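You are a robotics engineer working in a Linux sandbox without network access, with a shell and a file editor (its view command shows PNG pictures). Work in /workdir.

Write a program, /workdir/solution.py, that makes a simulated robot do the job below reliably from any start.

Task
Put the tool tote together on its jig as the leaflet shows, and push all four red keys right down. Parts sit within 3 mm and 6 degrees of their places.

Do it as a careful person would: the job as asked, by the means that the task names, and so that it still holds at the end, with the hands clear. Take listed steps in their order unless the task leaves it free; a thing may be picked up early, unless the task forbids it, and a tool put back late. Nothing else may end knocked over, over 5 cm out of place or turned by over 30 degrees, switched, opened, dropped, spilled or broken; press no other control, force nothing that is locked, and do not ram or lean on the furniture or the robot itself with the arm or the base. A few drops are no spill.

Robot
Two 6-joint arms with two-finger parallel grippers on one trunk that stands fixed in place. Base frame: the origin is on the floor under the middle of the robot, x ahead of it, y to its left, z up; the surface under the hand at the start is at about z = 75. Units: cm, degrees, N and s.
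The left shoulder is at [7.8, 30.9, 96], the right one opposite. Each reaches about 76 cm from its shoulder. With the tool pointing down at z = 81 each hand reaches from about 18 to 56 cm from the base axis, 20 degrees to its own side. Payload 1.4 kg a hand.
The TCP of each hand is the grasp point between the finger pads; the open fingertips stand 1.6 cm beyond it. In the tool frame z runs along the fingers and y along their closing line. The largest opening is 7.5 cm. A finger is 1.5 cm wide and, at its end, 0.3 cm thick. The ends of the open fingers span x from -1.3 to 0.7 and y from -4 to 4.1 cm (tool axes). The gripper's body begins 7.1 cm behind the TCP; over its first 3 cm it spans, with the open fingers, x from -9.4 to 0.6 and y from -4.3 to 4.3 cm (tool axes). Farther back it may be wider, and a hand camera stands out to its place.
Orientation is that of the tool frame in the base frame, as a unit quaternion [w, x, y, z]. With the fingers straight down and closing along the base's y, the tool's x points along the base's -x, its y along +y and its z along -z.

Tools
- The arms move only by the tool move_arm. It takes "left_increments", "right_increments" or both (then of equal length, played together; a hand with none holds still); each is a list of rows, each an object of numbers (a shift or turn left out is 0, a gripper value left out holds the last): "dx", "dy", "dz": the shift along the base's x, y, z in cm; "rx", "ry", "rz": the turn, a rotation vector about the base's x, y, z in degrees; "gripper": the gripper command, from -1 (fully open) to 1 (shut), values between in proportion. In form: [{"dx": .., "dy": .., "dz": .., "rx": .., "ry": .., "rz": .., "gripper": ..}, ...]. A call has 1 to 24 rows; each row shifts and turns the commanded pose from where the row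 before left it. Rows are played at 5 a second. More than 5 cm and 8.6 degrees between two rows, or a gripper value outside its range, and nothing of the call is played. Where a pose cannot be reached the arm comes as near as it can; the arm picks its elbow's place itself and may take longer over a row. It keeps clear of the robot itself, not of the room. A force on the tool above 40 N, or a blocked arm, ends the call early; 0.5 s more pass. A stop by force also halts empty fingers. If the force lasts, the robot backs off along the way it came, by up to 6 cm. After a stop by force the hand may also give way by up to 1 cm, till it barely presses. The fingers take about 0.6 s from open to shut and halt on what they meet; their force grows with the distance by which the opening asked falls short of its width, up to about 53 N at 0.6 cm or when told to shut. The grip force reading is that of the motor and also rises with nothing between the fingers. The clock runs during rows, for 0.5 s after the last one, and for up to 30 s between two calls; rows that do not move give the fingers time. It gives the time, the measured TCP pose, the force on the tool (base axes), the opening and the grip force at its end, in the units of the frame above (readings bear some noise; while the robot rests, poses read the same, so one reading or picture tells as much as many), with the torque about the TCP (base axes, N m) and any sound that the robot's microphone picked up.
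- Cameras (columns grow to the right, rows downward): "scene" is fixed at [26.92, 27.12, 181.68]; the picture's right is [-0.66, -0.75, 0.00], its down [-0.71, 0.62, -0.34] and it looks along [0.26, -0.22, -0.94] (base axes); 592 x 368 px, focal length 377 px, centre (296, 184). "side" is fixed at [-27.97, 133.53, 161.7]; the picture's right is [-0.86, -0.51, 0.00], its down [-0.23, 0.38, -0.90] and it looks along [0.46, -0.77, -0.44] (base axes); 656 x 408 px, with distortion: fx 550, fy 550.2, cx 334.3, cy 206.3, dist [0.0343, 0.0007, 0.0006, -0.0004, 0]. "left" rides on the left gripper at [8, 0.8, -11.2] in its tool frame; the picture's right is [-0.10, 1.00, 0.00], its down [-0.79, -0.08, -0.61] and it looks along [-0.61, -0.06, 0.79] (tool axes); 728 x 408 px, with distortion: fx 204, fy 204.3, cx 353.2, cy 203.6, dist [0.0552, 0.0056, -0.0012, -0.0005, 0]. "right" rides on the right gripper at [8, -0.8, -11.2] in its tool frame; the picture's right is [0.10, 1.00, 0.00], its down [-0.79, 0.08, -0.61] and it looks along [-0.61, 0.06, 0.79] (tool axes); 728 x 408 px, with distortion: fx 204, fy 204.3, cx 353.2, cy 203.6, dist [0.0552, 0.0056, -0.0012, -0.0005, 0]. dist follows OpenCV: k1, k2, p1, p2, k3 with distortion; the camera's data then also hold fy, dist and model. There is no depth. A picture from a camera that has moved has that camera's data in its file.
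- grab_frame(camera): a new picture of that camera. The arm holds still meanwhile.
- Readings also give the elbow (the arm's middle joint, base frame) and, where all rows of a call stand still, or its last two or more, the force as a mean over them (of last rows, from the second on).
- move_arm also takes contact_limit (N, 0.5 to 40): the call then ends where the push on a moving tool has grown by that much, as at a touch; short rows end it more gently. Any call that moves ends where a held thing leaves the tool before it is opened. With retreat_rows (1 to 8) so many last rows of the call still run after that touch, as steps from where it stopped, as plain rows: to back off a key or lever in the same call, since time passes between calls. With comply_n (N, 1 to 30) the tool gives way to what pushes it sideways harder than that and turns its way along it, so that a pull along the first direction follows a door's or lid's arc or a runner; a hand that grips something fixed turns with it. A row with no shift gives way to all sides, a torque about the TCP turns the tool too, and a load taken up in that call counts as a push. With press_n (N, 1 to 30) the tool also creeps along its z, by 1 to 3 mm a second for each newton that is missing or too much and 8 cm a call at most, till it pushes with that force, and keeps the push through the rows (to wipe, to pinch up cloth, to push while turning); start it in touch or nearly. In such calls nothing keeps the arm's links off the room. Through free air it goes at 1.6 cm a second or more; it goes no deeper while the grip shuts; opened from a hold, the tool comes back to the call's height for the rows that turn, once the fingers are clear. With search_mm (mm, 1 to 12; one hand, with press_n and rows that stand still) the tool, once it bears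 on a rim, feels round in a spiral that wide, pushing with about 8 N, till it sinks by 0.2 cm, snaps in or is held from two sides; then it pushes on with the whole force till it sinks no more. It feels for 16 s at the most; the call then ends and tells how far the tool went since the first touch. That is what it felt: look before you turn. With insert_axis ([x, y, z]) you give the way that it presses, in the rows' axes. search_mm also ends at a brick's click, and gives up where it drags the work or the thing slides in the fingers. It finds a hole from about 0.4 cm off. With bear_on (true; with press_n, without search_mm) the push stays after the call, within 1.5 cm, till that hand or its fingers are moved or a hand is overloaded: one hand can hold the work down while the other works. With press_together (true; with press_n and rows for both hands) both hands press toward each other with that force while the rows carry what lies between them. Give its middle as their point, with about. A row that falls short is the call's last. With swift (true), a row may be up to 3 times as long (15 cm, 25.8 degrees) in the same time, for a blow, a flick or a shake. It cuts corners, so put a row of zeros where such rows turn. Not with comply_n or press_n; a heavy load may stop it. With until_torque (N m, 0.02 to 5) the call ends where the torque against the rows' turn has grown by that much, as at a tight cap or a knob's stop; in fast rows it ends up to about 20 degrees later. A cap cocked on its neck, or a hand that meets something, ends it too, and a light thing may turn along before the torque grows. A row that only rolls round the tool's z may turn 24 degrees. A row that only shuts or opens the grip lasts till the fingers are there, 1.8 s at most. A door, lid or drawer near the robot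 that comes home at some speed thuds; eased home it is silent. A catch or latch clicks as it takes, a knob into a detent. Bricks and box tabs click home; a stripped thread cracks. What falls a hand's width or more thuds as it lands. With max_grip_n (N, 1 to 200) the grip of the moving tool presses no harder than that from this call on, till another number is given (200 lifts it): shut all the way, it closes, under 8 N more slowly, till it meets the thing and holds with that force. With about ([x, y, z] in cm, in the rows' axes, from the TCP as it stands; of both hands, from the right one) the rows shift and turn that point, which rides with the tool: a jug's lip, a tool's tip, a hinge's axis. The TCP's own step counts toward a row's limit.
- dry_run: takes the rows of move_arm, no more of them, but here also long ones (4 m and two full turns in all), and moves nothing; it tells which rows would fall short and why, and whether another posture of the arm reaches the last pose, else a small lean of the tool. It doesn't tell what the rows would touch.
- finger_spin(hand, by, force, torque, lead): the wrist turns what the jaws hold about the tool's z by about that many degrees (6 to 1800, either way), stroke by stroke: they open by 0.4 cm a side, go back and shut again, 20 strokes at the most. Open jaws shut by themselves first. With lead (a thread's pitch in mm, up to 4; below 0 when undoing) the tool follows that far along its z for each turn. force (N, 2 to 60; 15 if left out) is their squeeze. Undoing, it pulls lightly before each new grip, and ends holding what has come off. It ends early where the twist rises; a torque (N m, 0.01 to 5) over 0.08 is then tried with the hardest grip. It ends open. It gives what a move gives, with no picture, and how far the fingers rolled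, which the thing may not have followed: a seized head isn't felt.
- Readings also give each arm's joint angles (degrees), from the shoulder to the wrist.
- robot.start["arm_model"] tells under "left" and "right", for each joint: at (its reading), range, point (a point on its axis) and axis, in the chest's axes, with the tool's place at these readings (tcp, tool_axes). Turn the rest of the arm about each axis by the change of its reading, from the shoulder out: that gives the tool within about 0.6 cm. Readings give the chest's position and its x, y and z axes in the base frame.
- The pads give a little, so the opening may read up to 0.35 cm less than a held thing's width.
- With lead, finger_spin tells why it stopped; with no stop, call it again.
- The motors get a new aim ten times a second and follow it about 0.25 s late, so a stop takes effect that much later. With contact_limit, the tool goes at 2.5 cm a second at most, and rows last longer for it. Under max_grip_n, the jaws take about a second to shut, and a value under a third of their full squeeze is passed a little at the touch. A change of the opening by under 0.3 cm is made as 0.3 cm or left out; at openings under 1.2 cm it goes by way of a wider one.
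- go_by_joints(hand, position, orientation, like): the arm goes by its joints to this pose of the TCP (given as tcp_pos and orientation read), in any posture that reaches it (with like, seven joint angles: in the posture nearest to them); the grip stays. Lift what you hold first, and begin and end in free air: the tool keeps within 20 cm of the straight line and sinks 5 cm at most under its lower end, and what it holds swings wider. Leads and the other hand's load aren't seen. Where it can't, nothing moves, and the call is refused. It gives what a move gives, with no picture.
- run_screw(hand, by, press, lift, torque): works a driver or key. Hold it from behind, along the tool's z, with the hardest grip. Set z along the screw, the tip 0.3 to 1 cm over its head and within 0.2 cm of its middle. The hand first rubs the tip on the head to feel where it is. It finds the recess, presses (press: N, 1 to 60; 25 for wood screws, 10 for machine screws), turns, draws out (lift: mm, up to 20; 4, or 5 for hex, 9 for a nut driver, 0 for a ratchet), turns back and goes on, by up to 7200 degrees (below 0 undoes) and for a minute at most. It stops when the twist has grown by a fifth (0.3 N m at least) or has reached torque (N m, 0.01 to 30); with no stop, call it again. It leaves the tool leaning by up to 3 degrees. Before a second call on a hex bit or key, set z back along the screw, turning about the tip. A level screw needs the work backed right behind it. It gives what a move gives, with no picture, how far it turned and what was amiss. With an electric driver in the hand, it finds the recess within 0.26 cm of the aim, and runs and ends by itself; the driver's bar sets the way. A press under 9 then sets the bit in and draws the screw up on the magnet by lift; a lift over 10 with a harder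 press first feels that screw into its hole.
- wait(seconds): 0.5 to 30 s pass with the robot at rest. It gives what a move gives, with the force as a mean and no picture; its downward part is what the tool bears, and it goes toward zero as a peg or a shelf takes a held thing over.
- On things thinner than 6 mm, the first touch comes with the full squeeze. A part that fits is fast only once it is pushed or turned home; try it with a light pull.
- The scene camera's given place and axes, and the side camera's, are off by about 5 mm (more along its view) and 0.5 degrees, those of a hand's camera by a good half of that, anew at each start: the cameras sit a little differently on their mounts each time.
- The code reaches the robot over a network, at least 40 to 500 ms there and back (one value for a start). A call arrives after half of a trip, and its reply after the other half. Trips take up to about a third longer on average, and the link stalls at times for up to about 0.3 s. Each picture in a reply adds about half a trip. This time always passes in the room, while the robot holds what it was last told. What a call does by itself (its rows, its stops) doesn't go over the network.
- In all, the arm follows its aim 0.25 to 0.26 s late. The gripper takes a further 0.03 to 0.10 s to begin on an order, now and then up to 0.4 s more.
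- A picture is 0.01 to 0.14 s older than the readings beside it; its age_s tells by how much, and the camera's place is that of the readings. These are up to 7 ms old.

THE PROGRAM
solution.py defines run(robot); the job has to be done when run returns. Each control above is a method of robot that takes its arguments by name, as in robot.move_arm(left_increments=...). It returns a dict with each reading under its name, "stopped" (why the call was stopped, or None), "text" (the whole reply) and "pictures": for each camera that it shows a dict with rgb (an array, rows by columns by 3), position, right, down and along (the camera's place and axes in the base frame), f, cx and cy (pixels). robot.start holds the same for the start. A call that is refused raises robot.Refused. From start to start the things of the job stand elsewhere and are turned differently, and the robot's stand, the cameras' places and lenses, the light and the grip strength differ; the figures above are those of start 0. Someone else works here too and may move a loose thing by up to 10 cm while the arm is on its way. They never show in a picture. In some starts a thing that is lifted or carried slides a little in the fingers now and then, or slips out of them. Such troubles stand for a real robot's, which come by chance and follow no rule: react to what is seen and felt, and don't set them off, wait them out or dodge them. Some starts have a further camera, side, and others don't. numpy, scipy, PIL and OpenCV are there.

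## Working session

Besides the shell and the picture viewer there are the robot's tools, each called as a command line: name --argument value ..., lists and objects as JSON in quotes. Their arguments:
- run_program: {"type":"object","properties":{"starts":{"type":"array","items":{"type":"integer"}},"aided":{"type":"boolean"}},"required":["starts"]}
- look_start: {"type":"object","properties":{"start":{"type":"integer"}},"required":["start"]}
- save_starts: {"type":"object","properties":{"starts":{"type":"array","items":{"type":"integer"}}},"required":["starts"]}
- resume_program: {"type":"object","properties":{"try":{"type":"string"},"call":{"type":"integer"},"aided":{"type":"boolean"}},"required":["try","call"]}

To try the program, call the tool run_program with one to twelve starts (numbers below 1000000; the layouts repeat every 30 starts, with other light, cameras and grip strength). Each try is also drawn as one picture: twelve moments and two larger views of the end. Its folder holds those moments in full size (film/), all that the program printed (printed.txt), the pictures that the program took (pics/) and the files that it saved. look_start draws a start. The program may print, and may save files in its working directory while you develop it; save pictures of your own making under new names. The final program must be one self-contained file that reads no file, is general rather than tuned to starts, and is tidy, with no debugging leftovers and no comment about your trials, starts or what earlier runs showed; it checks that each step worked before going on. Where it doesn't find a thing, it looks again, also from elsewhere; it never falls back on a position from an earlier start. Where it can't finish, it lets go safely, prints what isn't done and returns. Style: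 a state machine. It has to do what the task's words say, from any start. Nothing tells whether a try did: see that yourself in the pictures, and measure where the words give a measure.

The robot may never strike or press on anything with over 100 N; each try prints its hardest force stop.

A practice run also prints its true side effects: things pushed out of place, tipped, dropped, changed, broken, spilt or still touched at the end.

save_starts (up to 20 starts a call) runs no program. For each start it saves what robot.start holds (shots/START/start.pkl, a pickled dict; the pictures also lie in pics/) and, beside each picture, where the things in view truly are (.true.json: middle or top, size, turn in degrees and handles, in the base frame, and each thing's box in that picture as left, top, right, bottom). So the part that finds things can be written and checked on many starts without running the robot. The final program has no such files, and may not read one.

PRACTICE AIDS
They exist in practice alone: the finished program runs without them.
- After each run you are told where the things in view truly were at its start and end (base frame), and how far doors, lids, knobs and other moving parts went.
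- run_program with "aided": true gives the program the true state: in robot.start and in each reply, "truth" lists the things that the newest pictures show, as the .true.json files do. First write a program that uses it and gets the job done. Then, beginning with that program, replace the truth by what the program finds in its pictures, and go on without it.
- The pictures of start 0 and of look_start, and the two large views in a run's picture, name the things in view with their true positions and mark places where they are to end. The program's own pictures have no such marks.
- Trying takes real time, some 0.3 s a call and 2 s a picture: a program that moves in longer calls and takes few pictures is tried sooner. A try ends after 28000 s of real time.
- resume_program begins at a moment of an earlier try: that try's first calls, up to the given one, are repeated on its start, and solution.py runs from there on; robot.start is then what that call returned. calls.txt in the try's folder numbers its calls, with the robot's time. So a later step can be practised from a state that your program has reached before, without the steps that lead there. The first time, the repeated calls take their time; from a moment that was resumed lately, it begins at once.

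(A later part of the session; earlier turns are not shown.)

```bash
cd /workdir && cat src/60*
```

```text
# ---------------------------------------------------------------- keeping clear of things

# Degrees by which an arm may swing across the robot's front to work down at the board.
MOST_SWING = 60


class Grasp(NamedTuple):
    """A way to take a part: the turn under which it is seen, the tool's pose on it, and the opening."""
    merit: float
    arm: Arm
    part: Body
    turn: np.ndarray
    hold: np.ndarray
    opening: float


def gripped_width(part, hold):
    hold = squared(hold)
    pads = carry(hold, np.array(list(itertools.product((-0.3, 0.15, 0.6), [0], (0.3, 0.65, 1.0, 1.4)))))
    return sum(20 - part.shape.cast(pads - 20 * way, np.tile(way, (len(pads), 1)))[0].min()
               for way in (hold[:3, 1], -hold[:3, 1]))


def backed_off(tool, distance):
    """The tool drawn back, half along its fingers and half upward."""
    back = Z - 0.7 * tool[:3, 2]
    return shift(np.multiply.outer(distance, back / np.linalg.norm(back))) @ tool


class Planner:
    """Checks and finds ways for a hand, and for what it carries, among the known bodies."""

    def __init__(self, world):
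        self.world, self.failed = world, []
        self.surroundings = [(Shape([box(17.5, 60, -90, 90, -BOARD_THICKNESS, 27)], "white", 50), SAME)]

    def arm_gaps(self, arm, angles, opening, ignore=(), load=None, more=()):
        """The least gap of the hand, its load and the forearm in each posture; the board may come nearer."""
        world = self.world
        points = hand_points(opening) if load is None else np.vstack([hand_points(opening), load])
        points = carry(arm.place(angles), points)
        joints = carry(arm.base, arm.joint_lines(angles)[0])
        limbs = np.concatenate([np.linspace(joints[..., k, :], joints[..., k + 1, :], 5, axis=-2) for k in (2, 3)], -2)
        more, ignore = [*more, *self.surroundings], [*ignore, world.fixed[0]]
        beside = (np.abs(points[..., :2] - BOARD_MIDDLE) - BOARD_REACH).max(-1)
        above = np.minimum(np.maximum(points[..., 2], beside), points[..., 2] + BOARD_THICKNESS)
        return np.min([world.gaps(points, ignore, 3.0, more).min(-1), above.min(-1) + 0.6,
                       world.gaps(limbs, ignore, 8.0, more).min(-1) - 5], axis=0)

    def in_the_way(self, arm, tools=()):
        """The solids of the other arm and its load, where it is and at further poses."""
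        other = self.world.other(arm)
        return [solid for tool in (other.pose, *tools) for solid in self.world.arm_solids(other, tool)
                + ([(other.held.shape, tool @ other.held.local)] if other.held else [])]

    def ladder(self, arm, foot, opening, load):
        """Postures that rise from a pose for as long as they stay clear, aslant if they must, and their gaps."""
        ladders = []
        for slant in (0 * Z, -0.3 * X, 0.3 * Y, -0.3 * Y, 0.3 * X, -foot[:3, 2]):
            rungs = arm.angles_for(shift(np.outer(np.arange(0, 26, 0.8), Z + slant)) @ foot)
            rungs = np.clip(rungs, np.minimum(arm.lowest, rungs[0]), np.maximum(arm.highest, rungs[0]))
            gaps = self.arm_gaps(arm, rungs, opening, load=load, more=self.in_the_way(arm))
            clear = np.minimum.accumulate(gaps) > min(gaps[0] - 0.2, 0.8)
            ladders.append((rungs[clear], gaps[clear]))
            if clear.all():
                break
        return max(ladders, key=lambda ladder: len(ladder[0]))

    def withdraw(self, arm):
        """Raises an empty hand off whatever it is at."""
        rungs = self.ladder(arm, arm.pose, arm.opening, np.zeros((0, 3)))[0][:6]
        if len(rungs) > 1:
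            arm.sweep(rungs, 0.8)

    def objection(self, arm, postures):
        """What the robot would have against running through some postures."""
        postures = postures[np.unique(np.linspace(0, len(postures) - 1, 22).round().astype(int))]
        text = arm.robot.dry_run(**{arm.name + "_increments": arm.rows(postures, (99, 180))})["text"]
        return text if "would meet" in text else ""

    def crossings(self):
        """Heights at which to cross over, each with two bends to the path and the gap to keep: the plainest first."""
        levels, random = (-9, 3, 6, 9, 12, 15, 18, 21, 25, 30), np.random.default_rng(0)
        yield from ((level, np.zeros((2, 6)), 1.8) for level in levels)
        for k in range(300):
            bends = random.normal(size=(2, 6)) * [[1], [0.5]] * (12, 20, 20, 20, 12, 12) * min(0.4 + k / 100, 1.5) * DEG
            yield random.choice(levels), bends, 1.8 if k < 150 else 1.0

    def travel(self, arm, goal, opening=None):
        """Takes the hand to a pose by the lowest way that is clear: up, across by the joints, and down."""
        if arm.room(arm.angles_for(goal)) < -3:
            raise Setback(f"the {arm.name} arm cannot reach that far")
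        load = carry(arm.held.local, arm.held.shape.outline) if arm.held else np.zeros((0, 3))
        widest, more, objections = max(arm.opening, opening or 0), self.in_the_way(arm), 0
        ladders = [self.ladder(arm, arm.pose, arm.opening, load), self.ladder(arm, goal, opening or arm.opening, load)]
        levels = [carry(arm.place(rungs), np.vstack([hand_points(widest), load]))[..., 2].min(1) for rungs, _ in ladders]
        for level, bends, margin in self.crossings():
            (up, up_gaps), (down, down_gaps) = [[column[:np.sum(heights < level) + 1] for column in ladder]
                                                for ladder, heights in zip(ladders, levels)]
            ends = np.array([up[-1], down[-1]])
            shares = np.linspace(0, 1, int((np.ptp(ends, axis=0).max() + 3 * np.abs(bends).max()) / (2 * DEG)) + 2)
            across = np.c_[1 - shares, shares] @ ends + np.sin(np.outer(shares, (np.pi, 2 * np.pi))) @ bends
            across = np.clip(across, np.minimum(arm.lowest, ends.min(0)), np.maximum(arm.highest, ends.max(0)))
            gaps = self.arm_gaps(arm, across, widest, load=load, more=more)
            if gaps.min() > margin and objections < 20:
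                if not self.objection(arm, np.vstack([up[::3], across, down[::-3]])):
                    break
                objections += 1
        else:
            raise Setback(f"no clear way for the {arm.name} arm")
        for leg, gaps, width in ((up, up_gaps, None), (across, gaps, opening), (down[::-1], down_gaps, None)):
            if len(leg) > 1:
                arm.sweep(leg, 2.6 if gaps.min() > 1.5 else 1.3, width)

    def shown(self, arm, spots, tools, margin):
        """For each pose of an open hand, which spots lie within its picture and not behind its fingers."""
        eye, hand = arm.mount[:3, 3], self.world.hand_solids(arm, SAME, OPEN - margin / 25)
        free = np.isinf(cast(hand, eye, (carry(inverse(tools), spots) - eye).reshape(-1, 3))[0])
        return free.reshape(len(tools), -1) & arm.lens.contains(arm.lens.project(spots, tools @ arm.mount), margin)

    def vantage(self, arm, spots, toward, distance, busy=()):
        """A pose from which the camera sees the spots, as nearly as it can from the given side and
        distance, and clear of the poses that the other hand is about to take."""
        world, other = self.world, self.world.other(arm)
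        tools = np.array([tool_at((0, 0, 0), heading, lean)
                          for heading in range(-90, 91, 15) for lean in range(-12, 61, 12)])
        sights = np.array([(across, -up, 1) for across in (-0.9, -0.45, 0, 0.45, 0.9) for up in (0.15, 0.55)])
        sights /= np.linalg.norm(sights, axis=1, keepdims=True)
        cameras, scales = tools @ arm.mount, np.array([1, 1.25, 1.55])[:, None, None]
        lines = sights @ np.swapaxes(cameras[:, :3, :3], 1, 2)
        eyes = spots.mean(0) - distance * scales[..., None] * lines
        tools = (shift(eyes - cameras[:, None, :3, 3]) @ tools[:, None]).reshape(-1, 4, 4)
        eyes, angles = eyes.reshape(-1, 3), arm.angles_for(tools)
        costs = np.arccos(np.clip(-lines @ toward / np.linalg.norm(toward), -1, 1)) + 0.6 * (scales - sights[:, 2])
        costs = costs.ravel() + 4 * (1 - self.shown(arm, spots, tools, 25).mean(1))
        costs += 0.08 * np.linalg.norm(angles - arm.angles, axis=1)
        order = np.argsort(costs)
        order = order[arm.room(angles[order]) > 3]
        more = self.in_the_way(arm, busy) if len(busy) else []
        solids = [body.solid for body in world.bodies] + (world.arm_solids(other) if len(busy) else [])
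        for batch in np.array_split(order, len(order) // 150 + 1):
            batch = batch[world.gaps(carry(tools[batch], hand_points(OPEN)[::11]), more=more + self.surroundings).min(1) > 2.5]
            if not len(batch):
                continue
            sight = (spots - eyes[batch, None]).reshape(-1, 3)
            far = np.linalg.norm(sight, axis=1)
            hidden = cast(solids, np.repeat(eyes[batch], len(spots), 0), sight / far[:, None])[0] < far - 0.3
            hidden = hidden.reshape(len(batch), -1).mean(1)
            for k in np.argsort(costs[batch] + 3 * hidden)[:25]:
                if hidden[k] < 0.6 and self.arm_gaps(arm, angles[batch[k]], OPEN, more=more) > 2.2:
                    if not len(busy) or self.arms_pass(arm, angles[batch[k]], busy):
                        return tools[batch[k]]
        return None

    def arms_pass(self, arm, angles, busy):
        """Whether the robot lets an arm take a posture, with room to spare, and the other one its poses."""
        other = self.world.other(arm)
        postures = np.vstack([other.angles, other.angles_for(busy)])
        forearms = [np.linspace(*np.moveaxis(which.joint_lines(at)[0][..., 2:4, :], -2, 0), 8).reshape(-1, 3)
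                    for which, at in ((arm, angles), (other, postures))]
        if cKDTree(forearms[0]).query(forearms[1])[0].min() < 20:
            return False
        own = arm.rows(np.linspace(arm.angles, angles + (3 * DEG * -arm.sign, 0, 0, 0, 0, 0), 8), (99, 180))
        theirs = other.rows(postures, (99, 180))
        reply = arm.robot.dry_run(**{arm.name + "_increments": own + [{}] * len(theirs),
                                     other.name + "_increments": [{}] * len(own) + theirs})
        return "other arm" not in reply["text"]

    def approach(self, part, hold):
        """How far the hand must back off from a hold to be clear of the part."""
        distances = np.arange(2, 9, 0.5)
        tips = carry(inverse(part.pose) @ backed_off(part.pose @ hold, distances), hand_points(0.0)[:40])
        clear = part.shape.distance(tips.reshape(-1, 3)).reshape(len(distances), -1).min(1) > 0.9
        return distances[np.argmax(clear)]

    def merit(self, arm, tools, opening, ignore):
        """From 0 to 1 by how easily the hand gets to these poses; below 0 if it does not."""
        angles = arm.angles_for(tools)
        room = (min(arm.room(angles).min(), MOST_SWING + (arm.sign * angles[..., 0]).min() / DEG) + 2) / 10
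        return room if room < 0 else min(room, (self.arm_gaps(arm, angles, opening, ignore).min() - 0.1) / 0.6, 1)

    def grasps(self, arm, part, holds, place=None):
        """The ways to take a part where it is, or at another place, with one of the holds; the best first."""
        found = []
        for (rank, hold), turn in itertools.product(enumerate(holds), KINDS[part.name].turns):
            tool = (part.pose if place is None else place) @ turn @ hold
            if tool[2, 2] > -0.4 or abs(tool[2, 1]) > 0.6 or arm.room(arm.angles_for(tool)) < -2:
                continue
            for slack, loss in ((2.2, 0), (1.4, 0.1), (0.8, 0.3)):
                opening = round(gripped_width(part, hold) + slack, 1)
                if not 0 < opening <= OPEN or part.shape.distance(carry(hold, hand_points(opening))).min() < 0.18:
                    break
                merit = self.merit(arm, backed_off(tool, np.linspace(0, self.approach(part, hold), 4)), opening, [part])
                loss += 0.3 * sum(np.abs(apart(tool, other) / spread(1.5, 12)).max() < 1 for other in self.failed)
                if merit > 0:
                    found.append(Grasp(merit - loss - 0.2 * rank / len(holds), arm, part, turn, hold, opening))
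                if merit > 0.85:
                    break
            if sum(grasp.merit > 0.85 for grasp in found) > 7:
                break
        return sorted(found, key=lambda grasp: -grasp.merit)

    def free_places(self, part, sign):
        """Poses on free stretches of the board, the handiest for the arm on that side first."""
        rest = KINDS[part.name].rests[0]
        if part.name == "key":
            spots = [(x, y + 3 * sign) for x in (-13, -16.5) for y in (0, -5, 5, -10, 10)]
            headings = [-90 - sign * angle for angle in (20, -5, 50, 90, -45, 135, -90, 180)]
        elif part.name == "handle":
            spots, headings = [(-2, 41), (-4, 39), (-1, 43), (-14.5, 8), (-17, 8), (-15, 0)], (0, 90, 70, 110)
        else:
            rest, spots, headings = SAME, [(-13, y * sign) for y in (8, 0, -8, 14)], (0, 180, 90, -90)
        for heading, spot in itertools.product(headings, spots):
            place = shift(*spot, 0) @ spin("z", heading * DEG) @ rest
            points = carry(place, part.shape.outline)
            if (np.abs(points[:, :2] - BOARD_MIDDLE) < BOARD_REACH).all() and \
                    self.world.gaps(points, [part, self.world.fixed[0]]).min() > (2.5 if part.name == "key" else 1.2):
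                yield place

    def setting_down(self, arm, part, hold, place, tilts):
        """The pose in which a hand can leave a part at a place, tilted about its length if it is to roll over."""
        for turn, tilt in itertools.product(KINDS[part.name].turns, tilts):
            goal = place @ turn @ spin("z" if part.name == "key" else "x", tilt * DEG)
            goal = shift(0, 0, -carry(goal, part.shape.points)[:, 2].min()) @ goal
            tools = backed_off(goal @ hold, np.array([0, 2, 4]))
            if tools[0, 2, 2] < -0.4 and self.merit(arm, tools, gripped_width(part, hold) + 0.8, [part]) > 0.4:
                return goal
        return None

    def relay(self, part, arm, holds):
        """A grasp on a part, and where to set it down so that the arm can then take it with one of the holds;
        failing that, so that it lies in the open and better turned."""
        lifts = [grasp for mover in self.world.arms for grasp in self.grasps(mover, part, KINDS[part.name].lifts or holds)]
        places = list(self.free_places(part, arm.sign)) if lifts else []
        handy = list(itertools.islice((place for place in places if any(
            grasp.merit > 0.6 for grasp in self.grasps(arm, part, holds, place))), 16))
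        tilts = (48, -48) if abs(part.pose[2, gripped_axis(holds[0])]) > 0.7 else (0,)
        plans = []
        for choice, loss in ((handy, 0), (places, 0.4)):
            for grasp in sorted(lifts, key=lambda grasp: -grasp.merit):
                if plans and grasp.merit - loss < plans[-1][0].merit:
                    break
                goals = (self.setting_down(grasp.arm, part, squared(grasp.hold), place, tilts) for place in choice)
                goal = next((goal for goal in goals if goal is not None), None)
                if goal is not None:
                    plans.append((grasp._replace(merit=grasp.merit - loss), goal))
        return plans[-1] if plans else None

    def plan(self, parts, arm, holds):
        """The best grasps on the parts, each with None, or with the place to set the part down at first."""
        plans = [(grasp, None) for part in parts for grasp in self.grasps(arm, part, holds)[:1]]
        if not any(grasp.merit > 0.55 for grasp, _ in plans):
            plans += filter(None, (self.relay(part, arm, holds) for part in parts))
        return plans

    def obstacles(self, slot, shape):
        """The loose parts that lie where a part has to pass to get into its slot."""
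        frames = np.concatenate([between(a, b, np.linspace(0, 1, 12)) for a, b in zip(slot.way, slot.way[1:])])
        swept = carry(frames, shape.outline).reshape(-1, 3)
        return [part for part in self.world.parts if part.known and not part.slot and not slot.has_taken(part)
                and part.shape.distance(carry(inverse(part.pose), swept)).min() < 0.7]
```

```bash
cd /workdir && cat src/70*
```

```text
# ---------------------------------------------------------------- looking, taking and putting down

SEIZED = spread((0.05, 0.04, 0.05), (0.5, 0.5, 0.7))
SLIP = spread((0.06, 0.01, 0.06), (0.2, 0.8, 0.3))
SLID = spread((0.5, 0.02, 0.5), (0.3, 6, 0.5))
NUDGED = spread((0.25, 0.25, 0.03), (0.7, 0.7, 4))
JOSTLED = spread((0.02, 0.02, 0.005), (0.15, 0.05, 0.1))


def top_of(part):
    """Points spread over the upper half of a part."""
    spots = carry(part.pose, np.array(list(itertools.product(*np.linspace(part.shape.low, part.shape.high, 3).T))))
    return spots[spots[:, 2] > spots[:, 2].mean() + 0.2]


def upright_at(part):
    return shift(centre_of(part)[:3, 3])


def sway(*shifts):
    """Two small shifts to wiggle a part by."""
    return np.c_[np.array(shifts), np.zeros((2, 3))]


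def rock(pivot, *turns):
    """Two small turns about a point to wiggle a part by."""
    return np.c_[np.cross(pivot, turns), np.array(turns)]


class Handling:
    """Single actions of the hands, each checked by the cameras."""

    def __init__(self, world):
        self.world, self.planner, self.observer = world, Planner(world), None

    def park(self, arm):
        if np.abs(arm.angles - arm.parked()).max() > 5 * DEG:
            self.planner.travel(arm, arm.place(arm.parked()))

    def go(self, arm, goal, opening=None):
        """Travels with one arm, once the other is out of the way."""
        self.observer = None
        with contextlib.suppress(Setback):
            self.park(self.world.other(arm))
        self.planner.travel(arm, goal, opening)

    def post_observer(self, arm, tools, spots, toward, distance):
        """Brings the idle hand to where its camera sees the other one at work."""
        observer = self.world.other(arm)
        tool = self.planner.vantage(observer, np.array(spots, float), np.array(toward), distance, tools)
        self.observer = None
        if tool is not None:
            with contextlib.suppress(Setback):
                self.planner.travel(observer, tool, OPEN)
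                self.observer = observer

    def find(self, arm, view, part, near=None):
        """Looks for a part in a picture, and keeps the pose whose silhouette and edges agree best."""
        world, part.known = self.world, False
        before, outcomes = world.save(), []
        for place, merit in Finder(world, arm, view, part).candidates(near):
            world.assume(part, place, np.minimum(unrest(place, part.shape), spread(0.4, 10)), place)
            world.absorb(arm, view)
            outcomes.append((merit + 0.7 * view.shares.get(part, 0), world.save(), view.shares))
            world.restore(before)
        if outcomes:
            _, best, view.shares = max(outcomes, key=lambda outcome: outcome[0])
            world.restore(best)
        view.pose = arm.camera
        return part.known

    def observe(self, arm, fingers=False):
        """Looks, forgets loose parts that are gone from their places, and finds lost ones."""
        view = self.world.look(arm, fingers)
        if view.fit < POOR_FIT:
            return view
        for part in self.world.parts[1:]:
            if part.known and not part.holder and not part.slot and np.linalg.norm(part.pose[:3, 3] - view.pose[:3, 3]) < 35:
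                presence = self.world.presence(arm, view, part)
                part.known = presence is None or presence > 0.35 or view.shares.get(part, 0) > 0.5
        for kind in KINDS:
            lost = [part for part in self.world.parts if part.name == kind and not part.known]
            while lost and self.find(arm, view, lost[0]):
                lost.pop(0)
        return view

    def look_at(self, arm, spots, toward, distance):
        tool = self.planner.vantage(arm, spots, toward, distance)
        if tool is not None:
            self.go(arm, tool, OPEN)
        return self.observe(arm)

    def review(self, arm):
        """Draws an empty hand back, and looks at what it has left behind."""
        self.planner.withdraw(arm)
        return [self.observe(eye) for eye in (arm, self.observer) if eye]

    def inspect(self, arm, part):
        """Looks closely at a loose part from above and works out anew how it lies, until all of it is in view."""
        for toward in (Z, Z - 0.4 * X, Z + 0.4 * Y):
            middle, spots = centre_of(part)[:3, 3], top_of(part)
            tool = self.planner.vantage(arm, spots, toward, 15 + 0.25 * np.ptp(spots, axis=0).max())
            if tool is None:
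                continue
            self.go(arm, tool, OPEN)
            part.known = False
            view = self.world.look(arm)
            if not self.find(arm, view, part, middle):
                raise Setback(f"a {part.name} is no longer where it was")
            if self.planner.shown(arm, top_of(part), arm.pose[None], 6).all() and view.shares.get(part, 0) > 0.6:
                return

    def confirm(self, arm, part):
        """Makes sure that a part still is where the hand is going."""
        before = part.pose
        self.world.loosen([part], 0.1 * NUDGED, upright_at(part))
        view = self.observe(arm)
        if not part.known or np.abs(apart(part.pose, before) / spread(1.0, 20)).max() > 1:
            raise Setback(f"a {part.name} is no longer where it was")
        return view

    def take(self, grasp):
        _, arm, part, turn, hold, opening = grasp
        self.world.relabel(part, turn)
        self.planner.failed.append(part.pose @ hold)
        self.go(arm, backed_off(part.pose @ hold, self.planner.approach(part, hold)), opening)
        self.confirm(arm, part)
        arm.settle(backed_off(part.pose @ hold, self.planner.approach(part, hold)), 0.2, 1.5, tries=2)
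        arm.slide(part.pose @ hold, 0.8)
        self.confirm(arm, part)
        arm.settle(part.pose @ hold, 0.1, 1.0, CONTACT[:3, 3], 3)
        arm.grip(0)
        if abs(arm.opening - gripped_width(part, hold) + 0.1) > 0.3:
            arm.grip(opening)
            self.world.loosen([part], NUDGED, upright_at(part))
            raise Setback(f"the fingers did not close on the {part.name}")
        self.world.assume(part, arm.pose @ inverse(squared(inverse(part.pose) @ arm.pose)), SEIZED, arm.pose @ CONTACT, arm)
        arm.held, arm.width = part, arm.opening
        self.planner.failed.pop()

    def pick(self, grasp):
        self.take(grasp)
        grasp.arm.slide(shift(0, 0, 2.2) @ grasp.arm.pose, 0.6)
        self.watch(grasp.arm)

    def has_lost(self, arm):
        """Whether the part has slipped out of the fingers; if so, it counts as lost near the hand."""
        part = arm.held
        if part and arm.opening < arm.width - 0.5:
            part.local = part.pose
            arm.held, part.holder, part.known = None, None, False
        return part is not arm.held

    def watch(self, arm):
        """Measures how the part sits in the fingers."""
        part = arm.held
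        if self.has_lost(arm):
            raise Setback(f"the {part.name} slipped out of the fingers")
        for fitted in self.world.parts:
            if fitted.slot:
                self.world.loosen([fitted], JOSTLED)
        self.world.loosen([part], SLIP * (1 if self.observer else 0.3), arm.pose @ CONTACT)
        view = self.observe(self.observer or arm)
        if self.observer or part.name == "key":
            self.world.recapture(self.observer or arm, view, part, SLID, arm.pose @ CONTACT)
        if self.observer:
            self.observe(arm)

    def offset(self, arm, goal, spot=(0, 0, 0)):
        """What is left to go for a spot of the held part: shift and turn."""
        return apart(goal @ shift(spot), arm.held.pose @ shift(spot))

    def move(self, arm, goal, pace=0.8, touching=False):
        arm.slide(goal @ inverse(arm.held.local), pace, touching)

    def bring(self, arm, goal, shifts, turns=0.7, spot=(0, 0, 0)):
        """Brings the held part to a pose in free air, until the pictures show it there."""
        for _ in range(3):
            local = arm.held.local
            arm.settle(goal @ inverse(local), shifts, turns, carry(local, np.array([spot]))[0])
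            self.watch(arm)
            if (np.abs(self.offset(arm, goal, spot)) < 1.3 * spread(shifts, turns)).all():
                return True
        return False

    def stroke(self, arm, start, end, spot, force, wiggle=None):
        """Moves the held part from one pose to another, while in touch, and wiggles a spot of it if asked."""
        count = 12 if wiggle is not None else rows_for([start, end], 0.25) + 1
        frames = between(start, end, np.minimum(np.arange(1, count + 1) / (count - 1), 1))
        if wiggle is not None:
            phase = np.arange(1, count + 1) / count * 2 * np.pi
            steps = np.outer(np.sin(2 * phase), wiggle[0]) + np.outer(np.sin(3 * phase), wiggle[1])
            frames = twist(steps) @ frames
        path = arm.angles_for(frames @ inverse(arm.held.local))
        arm.follow(path, True, lead=arm.give(path, force, carry(arm.held.local, np.array([spot]))[0]))

    def insert(self, arm, slot, aside, spot, depth, stride, most, wiggle):
        """Slides the held part into a slot until a spot of it is within a depth of its place, or it sticks or strays.

        Where it sticks, the push grows up to the most and the part is wiggled.
        """
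        goal, way = shift(aside) @ slot.goal, slot.inward
        force, left = 0.0, self.offset(arm, goal, spot)[:3] @ way
        while left > depth and force <= most and slot.astray(arm.held) < 1.3:
            step = min(left - depth + 0.15, stride)
            self.stroke(arm, shift(-left * way) @ goal, shift((step - left) * way) @ goal, spot, force * way,
                        wiggle * min(0.8 + 0.2 * force, 1.6) if force else None)
            before, left = left, self.offset(arm, goal, spot)[:3] @ way
            force = max(force - 1.0, 0) if before - left > 0.4 * step else force + 1.0

    def let_go(self, arm, slack=1.2):
        part = arm.held
        arm.grip(arm.width + slack)
        self.world.assume(part, part.pose, spread(0.15, 2), upright_at(part))
        arm.held = None

    def set_down(self, arm, place):
        part = arm.held
        self.go(arm, shift(0, 0, 1.5) @ place @ inverse(part.local))
        self.watch(arm)
        self.bring(arm, shift(0, 0, 0.6) @ place, 0.25, 2)
        self.move(arm, shift(0, 0, -0.05) @ place, touching=True)
        self.let_go(arm, 0.8)
        self.planner.withdraw(arm)

    def press(self, arm, tool, spot, direction, forces):
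        """Pushes with the shut fingertips, from a pose in touch, with one force after the other."""
        angles = arm.angles_for(tool)
        leads = np.array([arm.give(angles, force * direction, spot) for force in forces])
        arm.follow(np.tile(angles, (len(forces), 1)), True, lead=leads)
```

```bash
cd /workdir && cat src/80*; cat dev/dbg.py
```

```text
# ---------------------------------------------------------------- the job

# Setbacks that are borne for one part.
PATIENCE = 10
SEARCH_SPOTS = np.array([(-5, 28), (-15, 28), (-13, 14), (-3, 41), (-15, 42), (8, 41), (7, 25), (0, 17), (-14, 0),
                         (0, 0), (10, 8), (10, -10), (-12, -16), (2, -20), (-12, -34), (4, -36)])


def kit():
    """The bottom, the parts that stand in the jig's holders, and the loose ones."""
    end, side, divider, key = end_shape(), side_shape(), divider_shape(), key_shape()
    return [Body("bottom", bottom_shape(), SAME),
            Body("end", end, shift(5, 22.2, 0)), Body("end", end, shift(5, -22.2, 0) @ HALF_TURN),
            Body("side", side, shift(0, -30, 0)), Body("side", side, shift(0, -36, 0) @ HALF_TURN),
            Body("divider", divider, shift(5, 29, 0)), Body("divider", divider, shift(5, 34.5, 0)),
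            Body("handle", handle_shape()), *(Body("key", key) for _ in range(4))]


class Job:
    """The state machine: each state is a method that returns the next one."""

    def __init__(self, robot):
        self.robot = robot
        self.world = World([Body(name, shape, shift(*place, 0)) for name, shape, place in jig_shapes()], kit())
        first = 6 * len(self.world.parts)
        self.world.arms = [Arm(robot, "left", SAME, first), Arm(robot, "right", SAME, first + len(Arm.DOUBT))]
        self.hands = Handling(self.world)
        self.planner = self.hands.planner
        self.slots = leaflet()
        self.slot = self.slots[0]
        self.slot.part, self.world.parts[0].slot = self.world.parts[0], self.slot
        self.place, self.inspected, self.views = None, None, []

    @property
    def arm(self):
        return self.world.arms[self.slot.sign < 0]

    @property
    def carrier(self):
        return next((arm for arm in self.world.arms if arm.held), None)

    def step(self, state):
        try:
            return state()
        except (Setback, self.robot.Refused) as trouble:
            print(f"{self.slot.label}, {state.__name__}: {trouble}")
            self.slot.setbacks += 1
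            if state == self.finish:
                return None
            if state == self.give_up:
                return self.finish
            if self.slot.setbacks > PATIENCE:
                return self.give_up
            return state if state in (self.find_jig, self.survey) else self.recover

    # -------- finding things

    def find_jig(self):
        for arm in self.world.arms:
            arm.sweep(np.linspace(arm.angles, arm.parked(), 5))
        cameras = [name for name in ("scene", "side") if name in self.robot.start["pictures"]]
        camera = cameras[self.slot.setbacks % len(cameras)]
        base, match = self.world.find_jig(View(self.robot.grab_frame(camera=camera)["pictures"][camera]))
        if match < 0.3:
            raise Setback("the jig is not to be seen")
        for arm in self.world.arms:
            arm.base = base
            arm.refresh()
        for part in self.world.parts[:7]:
            self.world.loosen([part], spread((0.15, 0.06, 0.01), (0.3, 0.1, 0.4)))
        return self.survey

    def survey(self):
        """Looks the board over, which also tells how each arm differs from its readings."""
        left, right = self.world.arms
        for arm, place, heading, lean in ((right, (-9, -26, 19), 0, 10), (right, (-9, -12, 18), 20, 15),
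                                          (left, (-9, 15, 19), -15, 12), (left, (-9, 35, 19), 0, 10)):
            self.hands.go(arm, tool_at(place, heading, lean))
            self.world.look(arm, fingers=True)
        self.hands.observe(left)
        for place, heading, lean in (((-4, 26, 19), -50, 14), ((-7, 19, 18), 0, 10)):
            self.hands.go(left, tool_at(place, heading, lean))
            self.hands.observe(left)
        return self.next_slot

    def next_slot(self):
        empty = [slot for slot in self.slots if slot.part is None]
        if not empty:
            return self.check_tote
        self.slot = empty[0]
        return self.fetch if all(part.known for part in self.world.parts) else self.search

    def search(self):
        """Looks for lost parts all over the board, beginning where they were last."""
        last = next(part for part in self.world.parts if not part.known).pose[:2, 3]
        toward = (Z, Z - 0.4 * X, Z + 0.4 * Y, Z - 0.4 * Y)[self.slot.setbacks % 4]
        for spot in sorted(SEARCH_SPOTS, key=lambda spot: np.linalg.norm(spot - last) * last.any()):
            spots = np.array([(*spot, 1)]) + 4 * np.array([X, Y, -X, -Y, 0 * Z])
            self.hands.look_at(self.world.arms[spot[1] < -5], spots, toward, 22)
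            if all(part.known for part in self.world.parts):
                break
        return self.fetch

    # -------- fetching a part

    def holds_for(self, slot):
        arm = self.world.arms[slot.sign < 0]
        return [hold for hold in slot.holds
                if self.planner.merit(arm, shift(slot.offsets) @ slot.nominal @ hold, 0.0, self.world.parts) > 0] or slot.holds

    def fetch(self):
        slot, arm = self.slot, self.arm
        parts = [part for part in self.world.parts if part.name == slot.kind and part.known and not part.slot]
        if not parts:
            raise Setback(f"no {slot.kind} is to be seen")
        if any(map(slot.has_taken, parts)):
            return self.regrip
        obstacles = self.planner.obstacles(slot, parts[0].shape)
        if obstacles:
            later = next(other for other in self.slots if other.kind == obstacles[0].name and other.part is None)
            plans = [self.planner.relay(obstacles[0], self.world.arms[later.sign < 0], self.holds_for(later))]
        else:
            plans = self.planner.plan(parts, arm, self.holds_for(slot))
        if not any(plans):
            self.hands.inspect(self.world.arms[0], (obstacles or parts)[slot.setbacks % len(obstacles or parts)])
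            raise Setback(f"no way to take the {(obstacles or parts)[0].name}")
        grasp, self.place = max(plans, key=lambda plan: plan[0].merit + 0.3 * (plan[0].part is self.inspected))
        if grasp.part is not self.inspected and (slot.setbacks or grasp.part.name in ("key", "handle")):
            self.hands.inspect(grasp.arm, grasp.part)
            self.inspected = grasp.part
            return self.fetch
        self.inspected = None
        self.hands.pick(grasp)
        return self.carry_over if self.place is None else self.relay

    def relay(self):
        self.hands.set_down(self.carrier, self.place)
        self.slot.relays += 1
        if self.slot.relays > PATIENCE:
            raise Setback("the part keeps lying badly")
        return self.fetch

    def regrip(self):
        """Takes hold again of a part that is partly in."""
        slot = self.slot
        part = next(part for part in self.world.parts if part.name == slot.kind and not part.slot and slot.has_taken(part))
        holds = self.holds_for(slot)
        if slot.kind == "handle":
            holds = [hold for hold in HANDLE_END_HOLDS if self.planner.merit(self.arm, slot.goal @ hold, 3.0, [part]) > 0.5]
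        grasp = next((grasp for grasp in self.planner.grasps(self.arm, part, holds) if np.allclose(grasp.turn, SAME)), None)
        if grasp is None:
            raise Setback(f"no way to take the {part.name} again")
        self.hands.take(grasp)
        self.place = None
        return self.fitting()

    def carry_over(self):
        self.hands.go(self.arm, self.slot.way[0] @ inverse(self.arm.held.local))
        return self.fitting()

    # -------- fitting it

    def fitting(self):
        by_its_end = self.slot.kind == "handle" and inverse(self.arm.held.local)[0, 3] > 11
        return self.push_handle if by_its_end else getattr(self, "fit_" + self.slot.kind)

    def post_observer(self, spots, toward, distance, way=None):
        tools = (self.slot.way if way is None else way) @ inverse(self.arm.held.local)
        self.hands.post_observer(self.arm, tools, spots, toward, distance)
        self.hands.watch(self.arm)

    def line_up(self, offset, shifts, turns, spot):
        """Brings the part to the mouth of its slot, unless it is in already."""
        if not self.slot.has_taken(self.arm.held):
            self.hands.bring(self.arm, shift(offset) @ self.slot.goal, shifts, turns, spot)

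    def drive(self, depths, spot, stride, wiggle, aside=(0, 0, 0)):
        """Slides the part in, and checks at each depth short of its place that it has got there."""
        hands, arm, slot = self.hands, self.arm, self.slot
        for depth in depths:
            for attempt in range(2):
                most = 3 + slot.has_taken(arm.held) * min(3 * attempt + slot.setbacks, 6)
                hands.insert(arm, slot, aside, spot, depth, stride, most, wiggle)
                hands.watch(arm)
                if slot.astray(arm.held) > 1:
                    raise Setback(f"the {slot.kind} has missed the way in")
                if hands.offset(arm, slot.goal, spot)[:3] @ slot.inward < depth + 0.15:
                    break
            else:
                raise Setback(f"the {slot.kind} does not go in")

    def fit_end(self):
        s, mortise = self.slot.sign, (0, 0, 3.1)
        self.post_observer([(x, 15.2 * s, z) for x in (-4, 0, 4) for z in (4, 9)], (-0.4, -s, 0.7), 20)
        self.line_up((0, 5.6 * s, 0.4), 0.15, 1, mortise)
        self.line_up((0, 5.3 * s, 0.06), (0.08, 0.15, 0.06), 0.7, mortise)
        self.drive((FITS["end"].entry, 2.0, 0.05), mortise, 0.7, sway(0.2 * X, 0.15 * Z), 0.05 * Z)
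        return self.release

    def fit_key(self):
        s, level, tip, wiggle = self.slot.sign, self.slot.nominal[2, 3], (0, 0, -2.6), sway(0.15 * X, 0.15 * Y)
        self.post_observer([(-0.6, y * s, level + z) for y in (11.7, 12.7) for z in (0.7, 2, 3.4)], (-1, 0.25 * s, 0.5), 17)
        self.line_up((0, 0.15 * s, 3.2), (0.1, 0.1, 0.15), 1.2, tip)
        self.drive([FITS["key"].entry], tip, 0.7, wiggle)
        self.hands.insert(self.arm, self.slot, 0 * Z, tip, 0.1, 0.7, 4, wiggle)
        self.hands.watch(self.arm)
        return self.release

    def fit_side(self):
        """The side meets the sloping tops of the ends a little inside the grooves, and slips outward into them."""
        s, middle, wiggle = np.sign(self.slot.nominal[0, 3]), (0, 0, 0), sway(0.1 * X, 0.15 * Y)
        aside = -0.15 * s * X + (-0.06, -0.25, 0.12, -0.12)[self.slot.setbacks % 4] * Y
        self.post_observer([(5 * s, y, z) for y in (-10, 9.9) for z in (12.5, 15)], (-1, 0.15, 0.7), 20)
        self.line_up(aside + 8.7 * Z, (0.1, 0.08, 0.2), 0.5, middle)
        self.drive((FITS["side"].entry, 5.9), middle, 0.6, wiggle, aside)
        self.drive((3, 0.05), middle, 0.6, wiggle)
        return self.release

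    def fit_divider(self):
        y, middle = self.slot.nominal[1, 3], (0, 0, 0)
        self.post_observer([(x, y, z) for x in (-4.6, 4.6) for z in (9, 11)], (-1, -0.3, 1), 18)
        self.line_up((0, 0, 5.4), (0.08, 0.05, 0.15), 0.5, middle)
        self.drive((FITS["divider"].entry, 0.05), middle, 0.6, sway(0.1 * X, 0.2 * Y))
        return self.release

    def fit_handle(self):
        """Feeds the handle through the left end, as far as a hold at its middle allows."""
        tip, wiggle = (-15, 0, 0), sway(0.2 * X, 0.2 * Z)
        self.post_observer([(x, y, HANDLE_Z + z) for x, z in ((-1.2, 0), (0, 0.9)) for y in (12, 14, 17)], (-1, 0.3, 0.5), 20)
        self.line_up((0, 27, 0), (0.1, 0.2, 0.1), 0.7, tip)
        self.drive([FITS["handle"].entry], tip, 0.7, wiggle)
        self.drive((18, 13.2 - inverse(self.arm.held.local @ inverse(CONTACT))[0, 3]), tip, 1.5, wiggle)
        self.hands.let_go(self.arm)
        self.hands.review(self.arm)
        return self.regrip

    def push_handle(self):
        tip, wiggle = (-15, 0, 0), rock((0, END_Y, HANDLE_Z), 0.9 * DEG * X, 0.9 * DEG * Z)
        self.post_observer([(x, y, HANDLE_Z + z) for x, z in ((-1.2, 0), (0, 0.9)) for y in (-9.9, -8, -5)],
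                           (-1, 0.3, 0.7), 18, shift(np.outer((12, 0), Y)) @ self.slot.goal)
        if self.slot.short_by(self.arm.held) > 3.7:
            self.drive([5.9], tip, 1.5, wiggle)
            self.hands.bring(self.arm, shift(0, 5.6, 0) @ self.slot.goal, (0.12, 0.3, 0.12), 1.5, tip)
        self.drive((3.5, 0.03), tip, 0.7, wiggle)
        return self.release

    def release(self):
        slot, part = self.slot, self.arm.held
        rest = shift(-max(slot.short_by(part) - 0.1, 0) * slot.inward) @ slot.goal
        self.hands.let_go(self.arm)
        self.world.assume(part, rest, FITS[slot.kind].slack, shift(rest[:3, 3]))
        part.slot, slot.part = slot, part
        self.views = self.hands.review(self.arm)
        return self.seat_key if part.name == "key" else self.check_fit

    def seat_key(self):
        """Pushes the key right down with the shut fingertips."""
        hands, arm, key, s = self.hands, self.arm, self.slot.part, self.slot.sign
        if not self.slot.has_taken(key):
            return self.check_fit
        corner, top = np.array([-0.4, 0, 1.5]), carry(key.pose, np.array([(0, 0, 2.6)]))[0]
        tools = [tool_at(top + (0, (1.15 * np.cos(lean * DEG) - 0.6) * s, 0), -90 * s, lean, 180) @ shift(-corner)
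                 for lean in (8, 15, 22, 30, 40)]
        tool = max(tools, key=lambda tool: min(arm.room(arm.angles_for(shift(0, 0, 1.5) @ tool)), 2))
        arm.grip(0)
        arm.slide(shift(0, 0.3 * s, 1.5) @ tool)
        hands.observe(arm)
        arm.settle(shift(0, 0, 0.5) @ tool, 0.08, 1, corner)
        hands.observe(arm)
        hands.press(arm, tool, corner, -Z, min(12 + 6 * self.slot.setbacks, 30) * np.array([0, 0.2, 0.4, 0.7, 1, 1, 1, 0.6, 0.3, 0]))
        self.world.loosen([key], spread((0.02, 0.02, 0.3), 0.5))
        self.views += hands.review(arm)
        return self.check_fit

    # -------- checking and making good

    def check_fit(self):
        """The part that was let go must show in its place; if it does not, it is looked at from closer by."""
        slot, part = self.slot, self.slot.part
        for toward in (Z - X, Z - X + slot.sign * Y, None):
            shows = any(view.shares.get(part, 0) > 0.42 for view in self.views)
            if shows and slot.is_met():
                return self.next_slot
            if toward is not None:
                self.world.loosen([part], spread(0.15, 1))
                self.views = [self.hands.look_at(self.arm, top_of(part), toward, 14 + 0.3 * np.ptp(top_of(part), axis=0).max())]
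        slot.part, part.slot, part.known = None, None, shows
        raise Setback(f"the {slot.label} is not in its place")

    def check_tote(self):
        for part in self.world.parts:
            self.world.loosen([part], spread(0.05, 0.5))
        for arm in self.world.arms:
            spots = np.array(list(itertools.product((-5, 5), np.array([0, 13]) * arm.sign, (6, 15))))
            self.hands.look_at(arm, spots, Z - X + arm.sign * Y, 24)
        raised = [slot for slot in self.slots if slot.kind == "key" and not slot.is_met() and slot.setbacks < 2]
        if not raised:
            return self.finish
        self.slot = raised[0]
        self.slot.part.slot = self.slot.part = None
        raise Setback("it has come up")

    def recover(self):
        """Goes on from what the hands hold and the cameras show."""
        hands, slot, arm = self.hands, self.slot, self.carrier
        if arm is None or hands.has_lost(arm):
            for arm in self.world.arms:
                if carry(arm.pose, hand_points(arm.opening))[:, 2].min() < 16:
                    hands.review(arm)
            return self.check_fit if slot.part and slot.hosts else self.next_slot
        hands.watch(arm)
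        if self.place is not None:
            self.place = self.resting_place(arm)
            return self.relay
        if slot.is_near(arm.held):
            if slot.has_taken(arm.held) or slot.setbacks % 4 < 3:
                return self.fitting()
            hands.move(arm, slot.way[-2])
        if slot.setbacks % 4 < 3:
            return self.carry_over
        self.place = self.resting_place(arm)
        return self.relay

    def resting_place(self, arm):
        places = (self.planner.setting_down(arm, arm.held, inverse(arm.held.local), place, (0, 48, -48))
                  for place in self.planner.free_places(arm.held, arm.sign))
        place = next((place for place in places if place is not None), None)
        if place is None:
            raise Setback(f"no place to put the {arm.held.name} down")
        return place

    def give_up(self):
        arm = self.carrier
        if arm and not self.hands.has_lost(arm) and not self.slot.has_taken(arm.held):
            self.hands.set_down(arm, self.resting_place(arm))
        return self.finish

    def finish(self):
        if self.carrier:
            self.hands.let_go(self.carrier)
        undone = [slot.label for slot in self.slots[1:] if slot.part is None or not slot.is_met()]
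        print("Not done: " + ", ".join(undone) if undone else "The tote is together, with all four keys down.")
        for arm in 2 * self.world.arms:
            with contextlib.suppress(Setback):
                self.hands.park(arm)
        return None


def run(robot):
    job = Job(robot)
    state = job.find_jig
    while state:
        state = job.step(state)
"""dev harness: logging, overlays, checkpoints"""
import sys,os,pickle,time,copy
sys.path.insert(0,'/workdir/dev')
import tote
from tote import *
np.set_printoptions(precision=2,suppress=True,linewidth=220)
class Proxy:
    def __init__(s,robot): s.r=robot; s.start=robot.start; s.Refused=robot.Refused; s.n=0; s.truth=robot.start.get('truth'); s.pic=None; s.t=0; s.last=None
    def __getattr__(s,k):
        if k.startswith('__'): raise AttributeError(k)
        def f(**kw):
            s.n+=1; r=getattr(s.r,k)(**kw)
            if r.get('truth'): s.truth=r['truth']
            if k=='grab_frame': s.pic=r['pictures'][kw['camera']]
            elif k!='dry_run': s.t=r.get('t',s.t); s.last=r
            if k=='dry_run' and 'would meet' in r['text']: log(' dry',r['text'][:120])
            if k not in ('grab_frame','dry_run') and (r['stopped'] or 'out of reach' in r['text'] or 'ound' in r['text'] or 'heard' in r['text']): log('!!',r['stopped'],[l for l in r['text'].split('\n') if not l.startswith(('left_','right_','chest','t:','truth'))][:4])
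            return r
        return f
    def __reduce__(s): return (Dummy,())
class Dummy: pass
P=None
def log(*a):
    with open('log.txt','a') as f: print(f'[{P.n if P else 0}]',*a,file=f)
def overlay(world,arm,v,sc=1,rgb=None):
    rgb=np.clip(v.smooth-12,0,255) if rgb is None else rgb
    im=cv2.resize((255*(rgb[:,:,::-1]/255.)**.7).astype(np.uint8),None,fx=sc,fy=sc,interpolation=cv2.INTER_CUBIC)
    so=world.solids(arm); wh,k,X_,u,n=v.edges(so,range(len(so)-1))
    for x,i in zip(((u+.5)*sc-.5).round().astype(int),wh):
        c=(0,255,0) if i>=len(world.fixed) else (255,255,0)
        im[x[1]:x[1]+1+(sc>1),x[0]:x[0]+1+(sc>1)]=c
    return np.ascontiguousarray(im[::-1,::-1])
_look=World.look; NL=[0]
def look(s,arm,*a,**k):
    os.makedirs('L',exist_ok=True); t=time.process_time(); pre=s.save(); pre=(pre[0].astype(np.float64),[{k_:(v_ if not isinstance(v_,(Body,Arm,Shape,Proxy)) else ('ref',(s.parts+s.arms).index(v_)) if v_ in s.parts+s.arms else 'keep') for k_,v_ in d.items()} for d in pre[1]])
    v=_look(s,arm,*a,**k); dt=time.process_time()-t
    post=s.save(); post=(post[0],[{k_:(v_ if not isinstance(v_,(Body,Arm,Shape,Proxy)) else ('ref',(s.parts+s.arms).index(v_)) if v_ in s.parts+s.arms else 'keep') for k_,v_ in d.items()} for d in post[1]])
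    pic=dict(P.pic); rgb=pic.pop('rgb'); pic['png']=cv2.imencode('.png',rgb,[cv2.IMWRITE_PNG_COMPRESSION,1])[1]
    pickle.dump(dict(pre=pre,post=post,pic=pic,arm=arm.name,args=(a,k),truth=P.truth,cam=v.pose),open(f'L/{P.n:04d}.pkl','wb'))
    if not os.path.exists('L/world.pkl'): pickle.dump(s,open('L/world.pkl','wb'))
    log('look',arm.name,'fit %.2f'%v.fit,'%.1fs'%dt,' '.join('%s:%.2f'%(b.name,q) for b,q in v.shares.items() if q is not None and b.block is not None))
    return v
def install(robot):
    global P
    P=Proxy(robot); World.look=look; return P
def load(run,n,which='post',w=None):
    w=w or pickle.load(open(f'{run}/L/world.pkl','rb')); d=pickle.load(open(f'{run}/L/{int(n):04d}.pkl','rb')); th=w.parts+w.arms
    w.cov=d[which][0]
    for t,st in zip(th,d[which][1]):
        for k,v in st.items():
            if isinstance(v,str) and v=='keep': continue
            setattr(t,k,th[v[1]] if isinstance(v,tuple) and len(v)==2 and isinstance(v[0],str) and v[0]=='ref' else v)
    pic=d['pic']; pic['rgb']=cv2.imdecode(pic['png'],1); v=View(pic); v.rgb=pic['rgb']; arm=[a for a in w.arms if a.name==d['arm']][0]; v.pose=arm.camera
    class Rb:
        def grab_frame(s,camera): return dict(pictures={camera:pic})
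    arm.robot=Rb()
    return w,arm,v,d

# ---- job harness
def fmt(T):
    r=Rotation.from_matrix(T[:3,:3]).as_rotvec()/DEG
    return '(%.2f %.2f %.2f)'%tuple(T[:3,3])
def d6(d): return '(%.2f %.2f %.2f | %.1f %.1f %.1f)'%tuple(d/spread(1,1))
NAMES={'tote end':'end','tote side':'side','tote divider':'divider','tote handle':'handle','tenon key':'key','tote bottom':'bottom'}
def versus(part):
    if not P.truth or not hasattr(P,'B'): return ''
    c=centre_of(part)[:3,3]; ts=[t for t in P.truth if NAMES.get(t['name'])==part.name]
    if not ts: return ''
    t=min(ts,key=lambda t:np.linalg.norm(np.array(t['centre'])-P.B-c)); p=np.array(t['centre'])-P.B
    return 'true(%.1f %.1f %.1f y%.0f t%.0f) est-true(%.2f %.2f %.2f)'%(*p,t['yaw'],t['tilt'],*(c-p))
def trace(cls,name,after):
    f=getattr(cls,name)
    def g(s,*a,**k):
        r=f(s,*a,**k); after(s,r,*a,**k); return r
    setattr(cls,name,g)
def traces():
    def slide(s,r,goal,pace=0,touching=False): log(' slide',s.name[0],'T' if touching else '','to',fmt(goal),'miss',d6(s.miss(goal)),'F',s.force.round(0))
    trace(Arm,'slide',slide)
    trace(Arm,'grip',lambda s,r,o:log(' grip',s.name[0],o,'->',s.opening))
    trace(Planner,'travel',lambda s,r,arm,goal,o=None:log(' travel',arm.name[0],fmt(goal),'miss',d6(arm.miss(goal)),'room %.0f'%arm.room(arm.angles)))
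    def watch(s,r,arm,o=None):
        p=arm.held; J=P.job
        log(' watch',p.name,'at',d6(apart(p.pose,J.slot.goal)),'inhand',d6(apart(inverse(CONTACT)@p.local@getattr(P,'hold',inverse(p.local))@CONTACT,SAME)),versus(p))
    trace(Handling,'watch',watch)
    def take(s,r,g): P.hold=squared(g.hold); log(' took',g.arm.name,g.part.name,'merit %.2f'%g.merit,'open',g.opening,[i for i,h in enumerate(KINDS[g.part.name].lifts) if h is g.hold])
    trace(Handling,'take',take)
    tote.print=lambda *a:(log('##',*a),print(*a))
    trace(Handling,'stroke',lambda s,r,arm,a,b,spot,force=0,wiggle=None:log(' stroke f',np.round(force,1),'W' if wiggle is not None else '','to',d6(apart(b@shift(spot),P.job.slot.goal@shift(spot)))[:18],'at',d6(-s.offset(arm,P.job.slot.goal,spot)),'F',arm.force.round(0)))
    trace(Handling,'press',lambda s,r,arm,tool,spot,d,f:log(' press',f,'miss',d6(arm.miss(tool,spot)),'F',arm.force.round(0),P.job.slot.part and versus(P.job.slot.part)))
    trace(Handling,'post_observer',lambda s,r,*a:log(' observer',s.observer and fmt(s.observer.camera)))
    def follow(s,r,*a,**k):
        with open('K.pkl','ab') as f: pickle.dump((s.name,s.angles,s.aim,s.force,P.last[s.name+'_ft_torque'],s.side,s.bias,s.held and s.held.name,a[1:],a[0]),f)
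    trace(Arm,'follow',follow)
    trace(World,'recapture',lambda s,r,arm,v,p,*a:(r or v.shares.get(p,1)<.65) and log(' recapture',arm.name,p.name,r,'%.2f'%v.shares.get(p,-1)))
    trace(Handling,'confirm',lambda s,r,arm,p:log(' confirm',p.name,fmt(p.pose),versus(p)))
    trace(Handling,'find',lambda s,r,arm,v,p,near=None:r and log(' find',p.name,fmt(p.pose),p.pose[2,:3],'yaw %.0f'%np.degrees(np.arctan2(*(-p.pose[1::-1,2] if p.name=='key' else p.pose[1::-1,0]))),versus(p)))
def drive(robot,resume=None,stop=None):
    import traceback
    rb=install(robot); traces(); os.makedirs('C',exist_ok=True)
    if resume:
        import glob
        job,name,rb.n,B=pickle.load(open(glob.glob(f'/workdir/runs/{resume[0]}*/C/{resume[1]:04d}*.pkl')[0],'rb')); job.robot=rb
        if B is not None: rb.B=B
        for a in job.world.arms:
            a.robot=rb
            if not hasattr(a,'lens'): a.lens=Lens(pickle.load(open('/workdir/shots/0/start.pkl','rb'))['pictures'][a.name])
        fresh=leaflet()
        for a,b in zip(job.slots,fresh): a.offsets,a.holds,a.nominal,a.relays=b.offsets,b.holds,b.nominal,0
        state=getattr(job,name)
        f2=Job(rb)
        for a,b in ((job,f2),(job.planner,f2.planner),(job.hands,f2.hands),(job.world,f2.world),*zip(job.slots,f2.slots),*zip(job.world.arms,f2.world.arms),*zip(job.world.parts,f2.world.parts)):
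            for k,v in vars(b).items():
                if not hasattr(a,k) or k=='shape': setattr(a,k,v)
    else:
        job=Job(rb); state=job.find_jig
        e=[t for t in rb.truth or [] if t['name']=='tote end']
        if len({tuple(t['centre']) for t in e})==2: rb.B=np.array([e[0]['centre'][0]-5,np.mean(list({t['centre'][1] for t in e})),76.1])
    rb.job=job
    try:
        while state:
            log('==',state.__name__,job.slot and job.slot.label,'t=%.0f'%rb.t,*([d6(apart(job.slot.part.pose,job.slot.nominal)),versus(job.slot.part)] if job.slot and job.slot.part else []))
            pickle.dump((job,state.__name__,rb.n,getattr(rb,'B',None)),open(f'C/{rb.n:04d}.pkl','wb'))
            if stop and stop(job,state.__name__): break
            state=job.step(state) if hasattr(job,'step') else state()
    except Exception: log(traceback.format_exc()); print(traceback.format_exc()[-600:])
    return job
```

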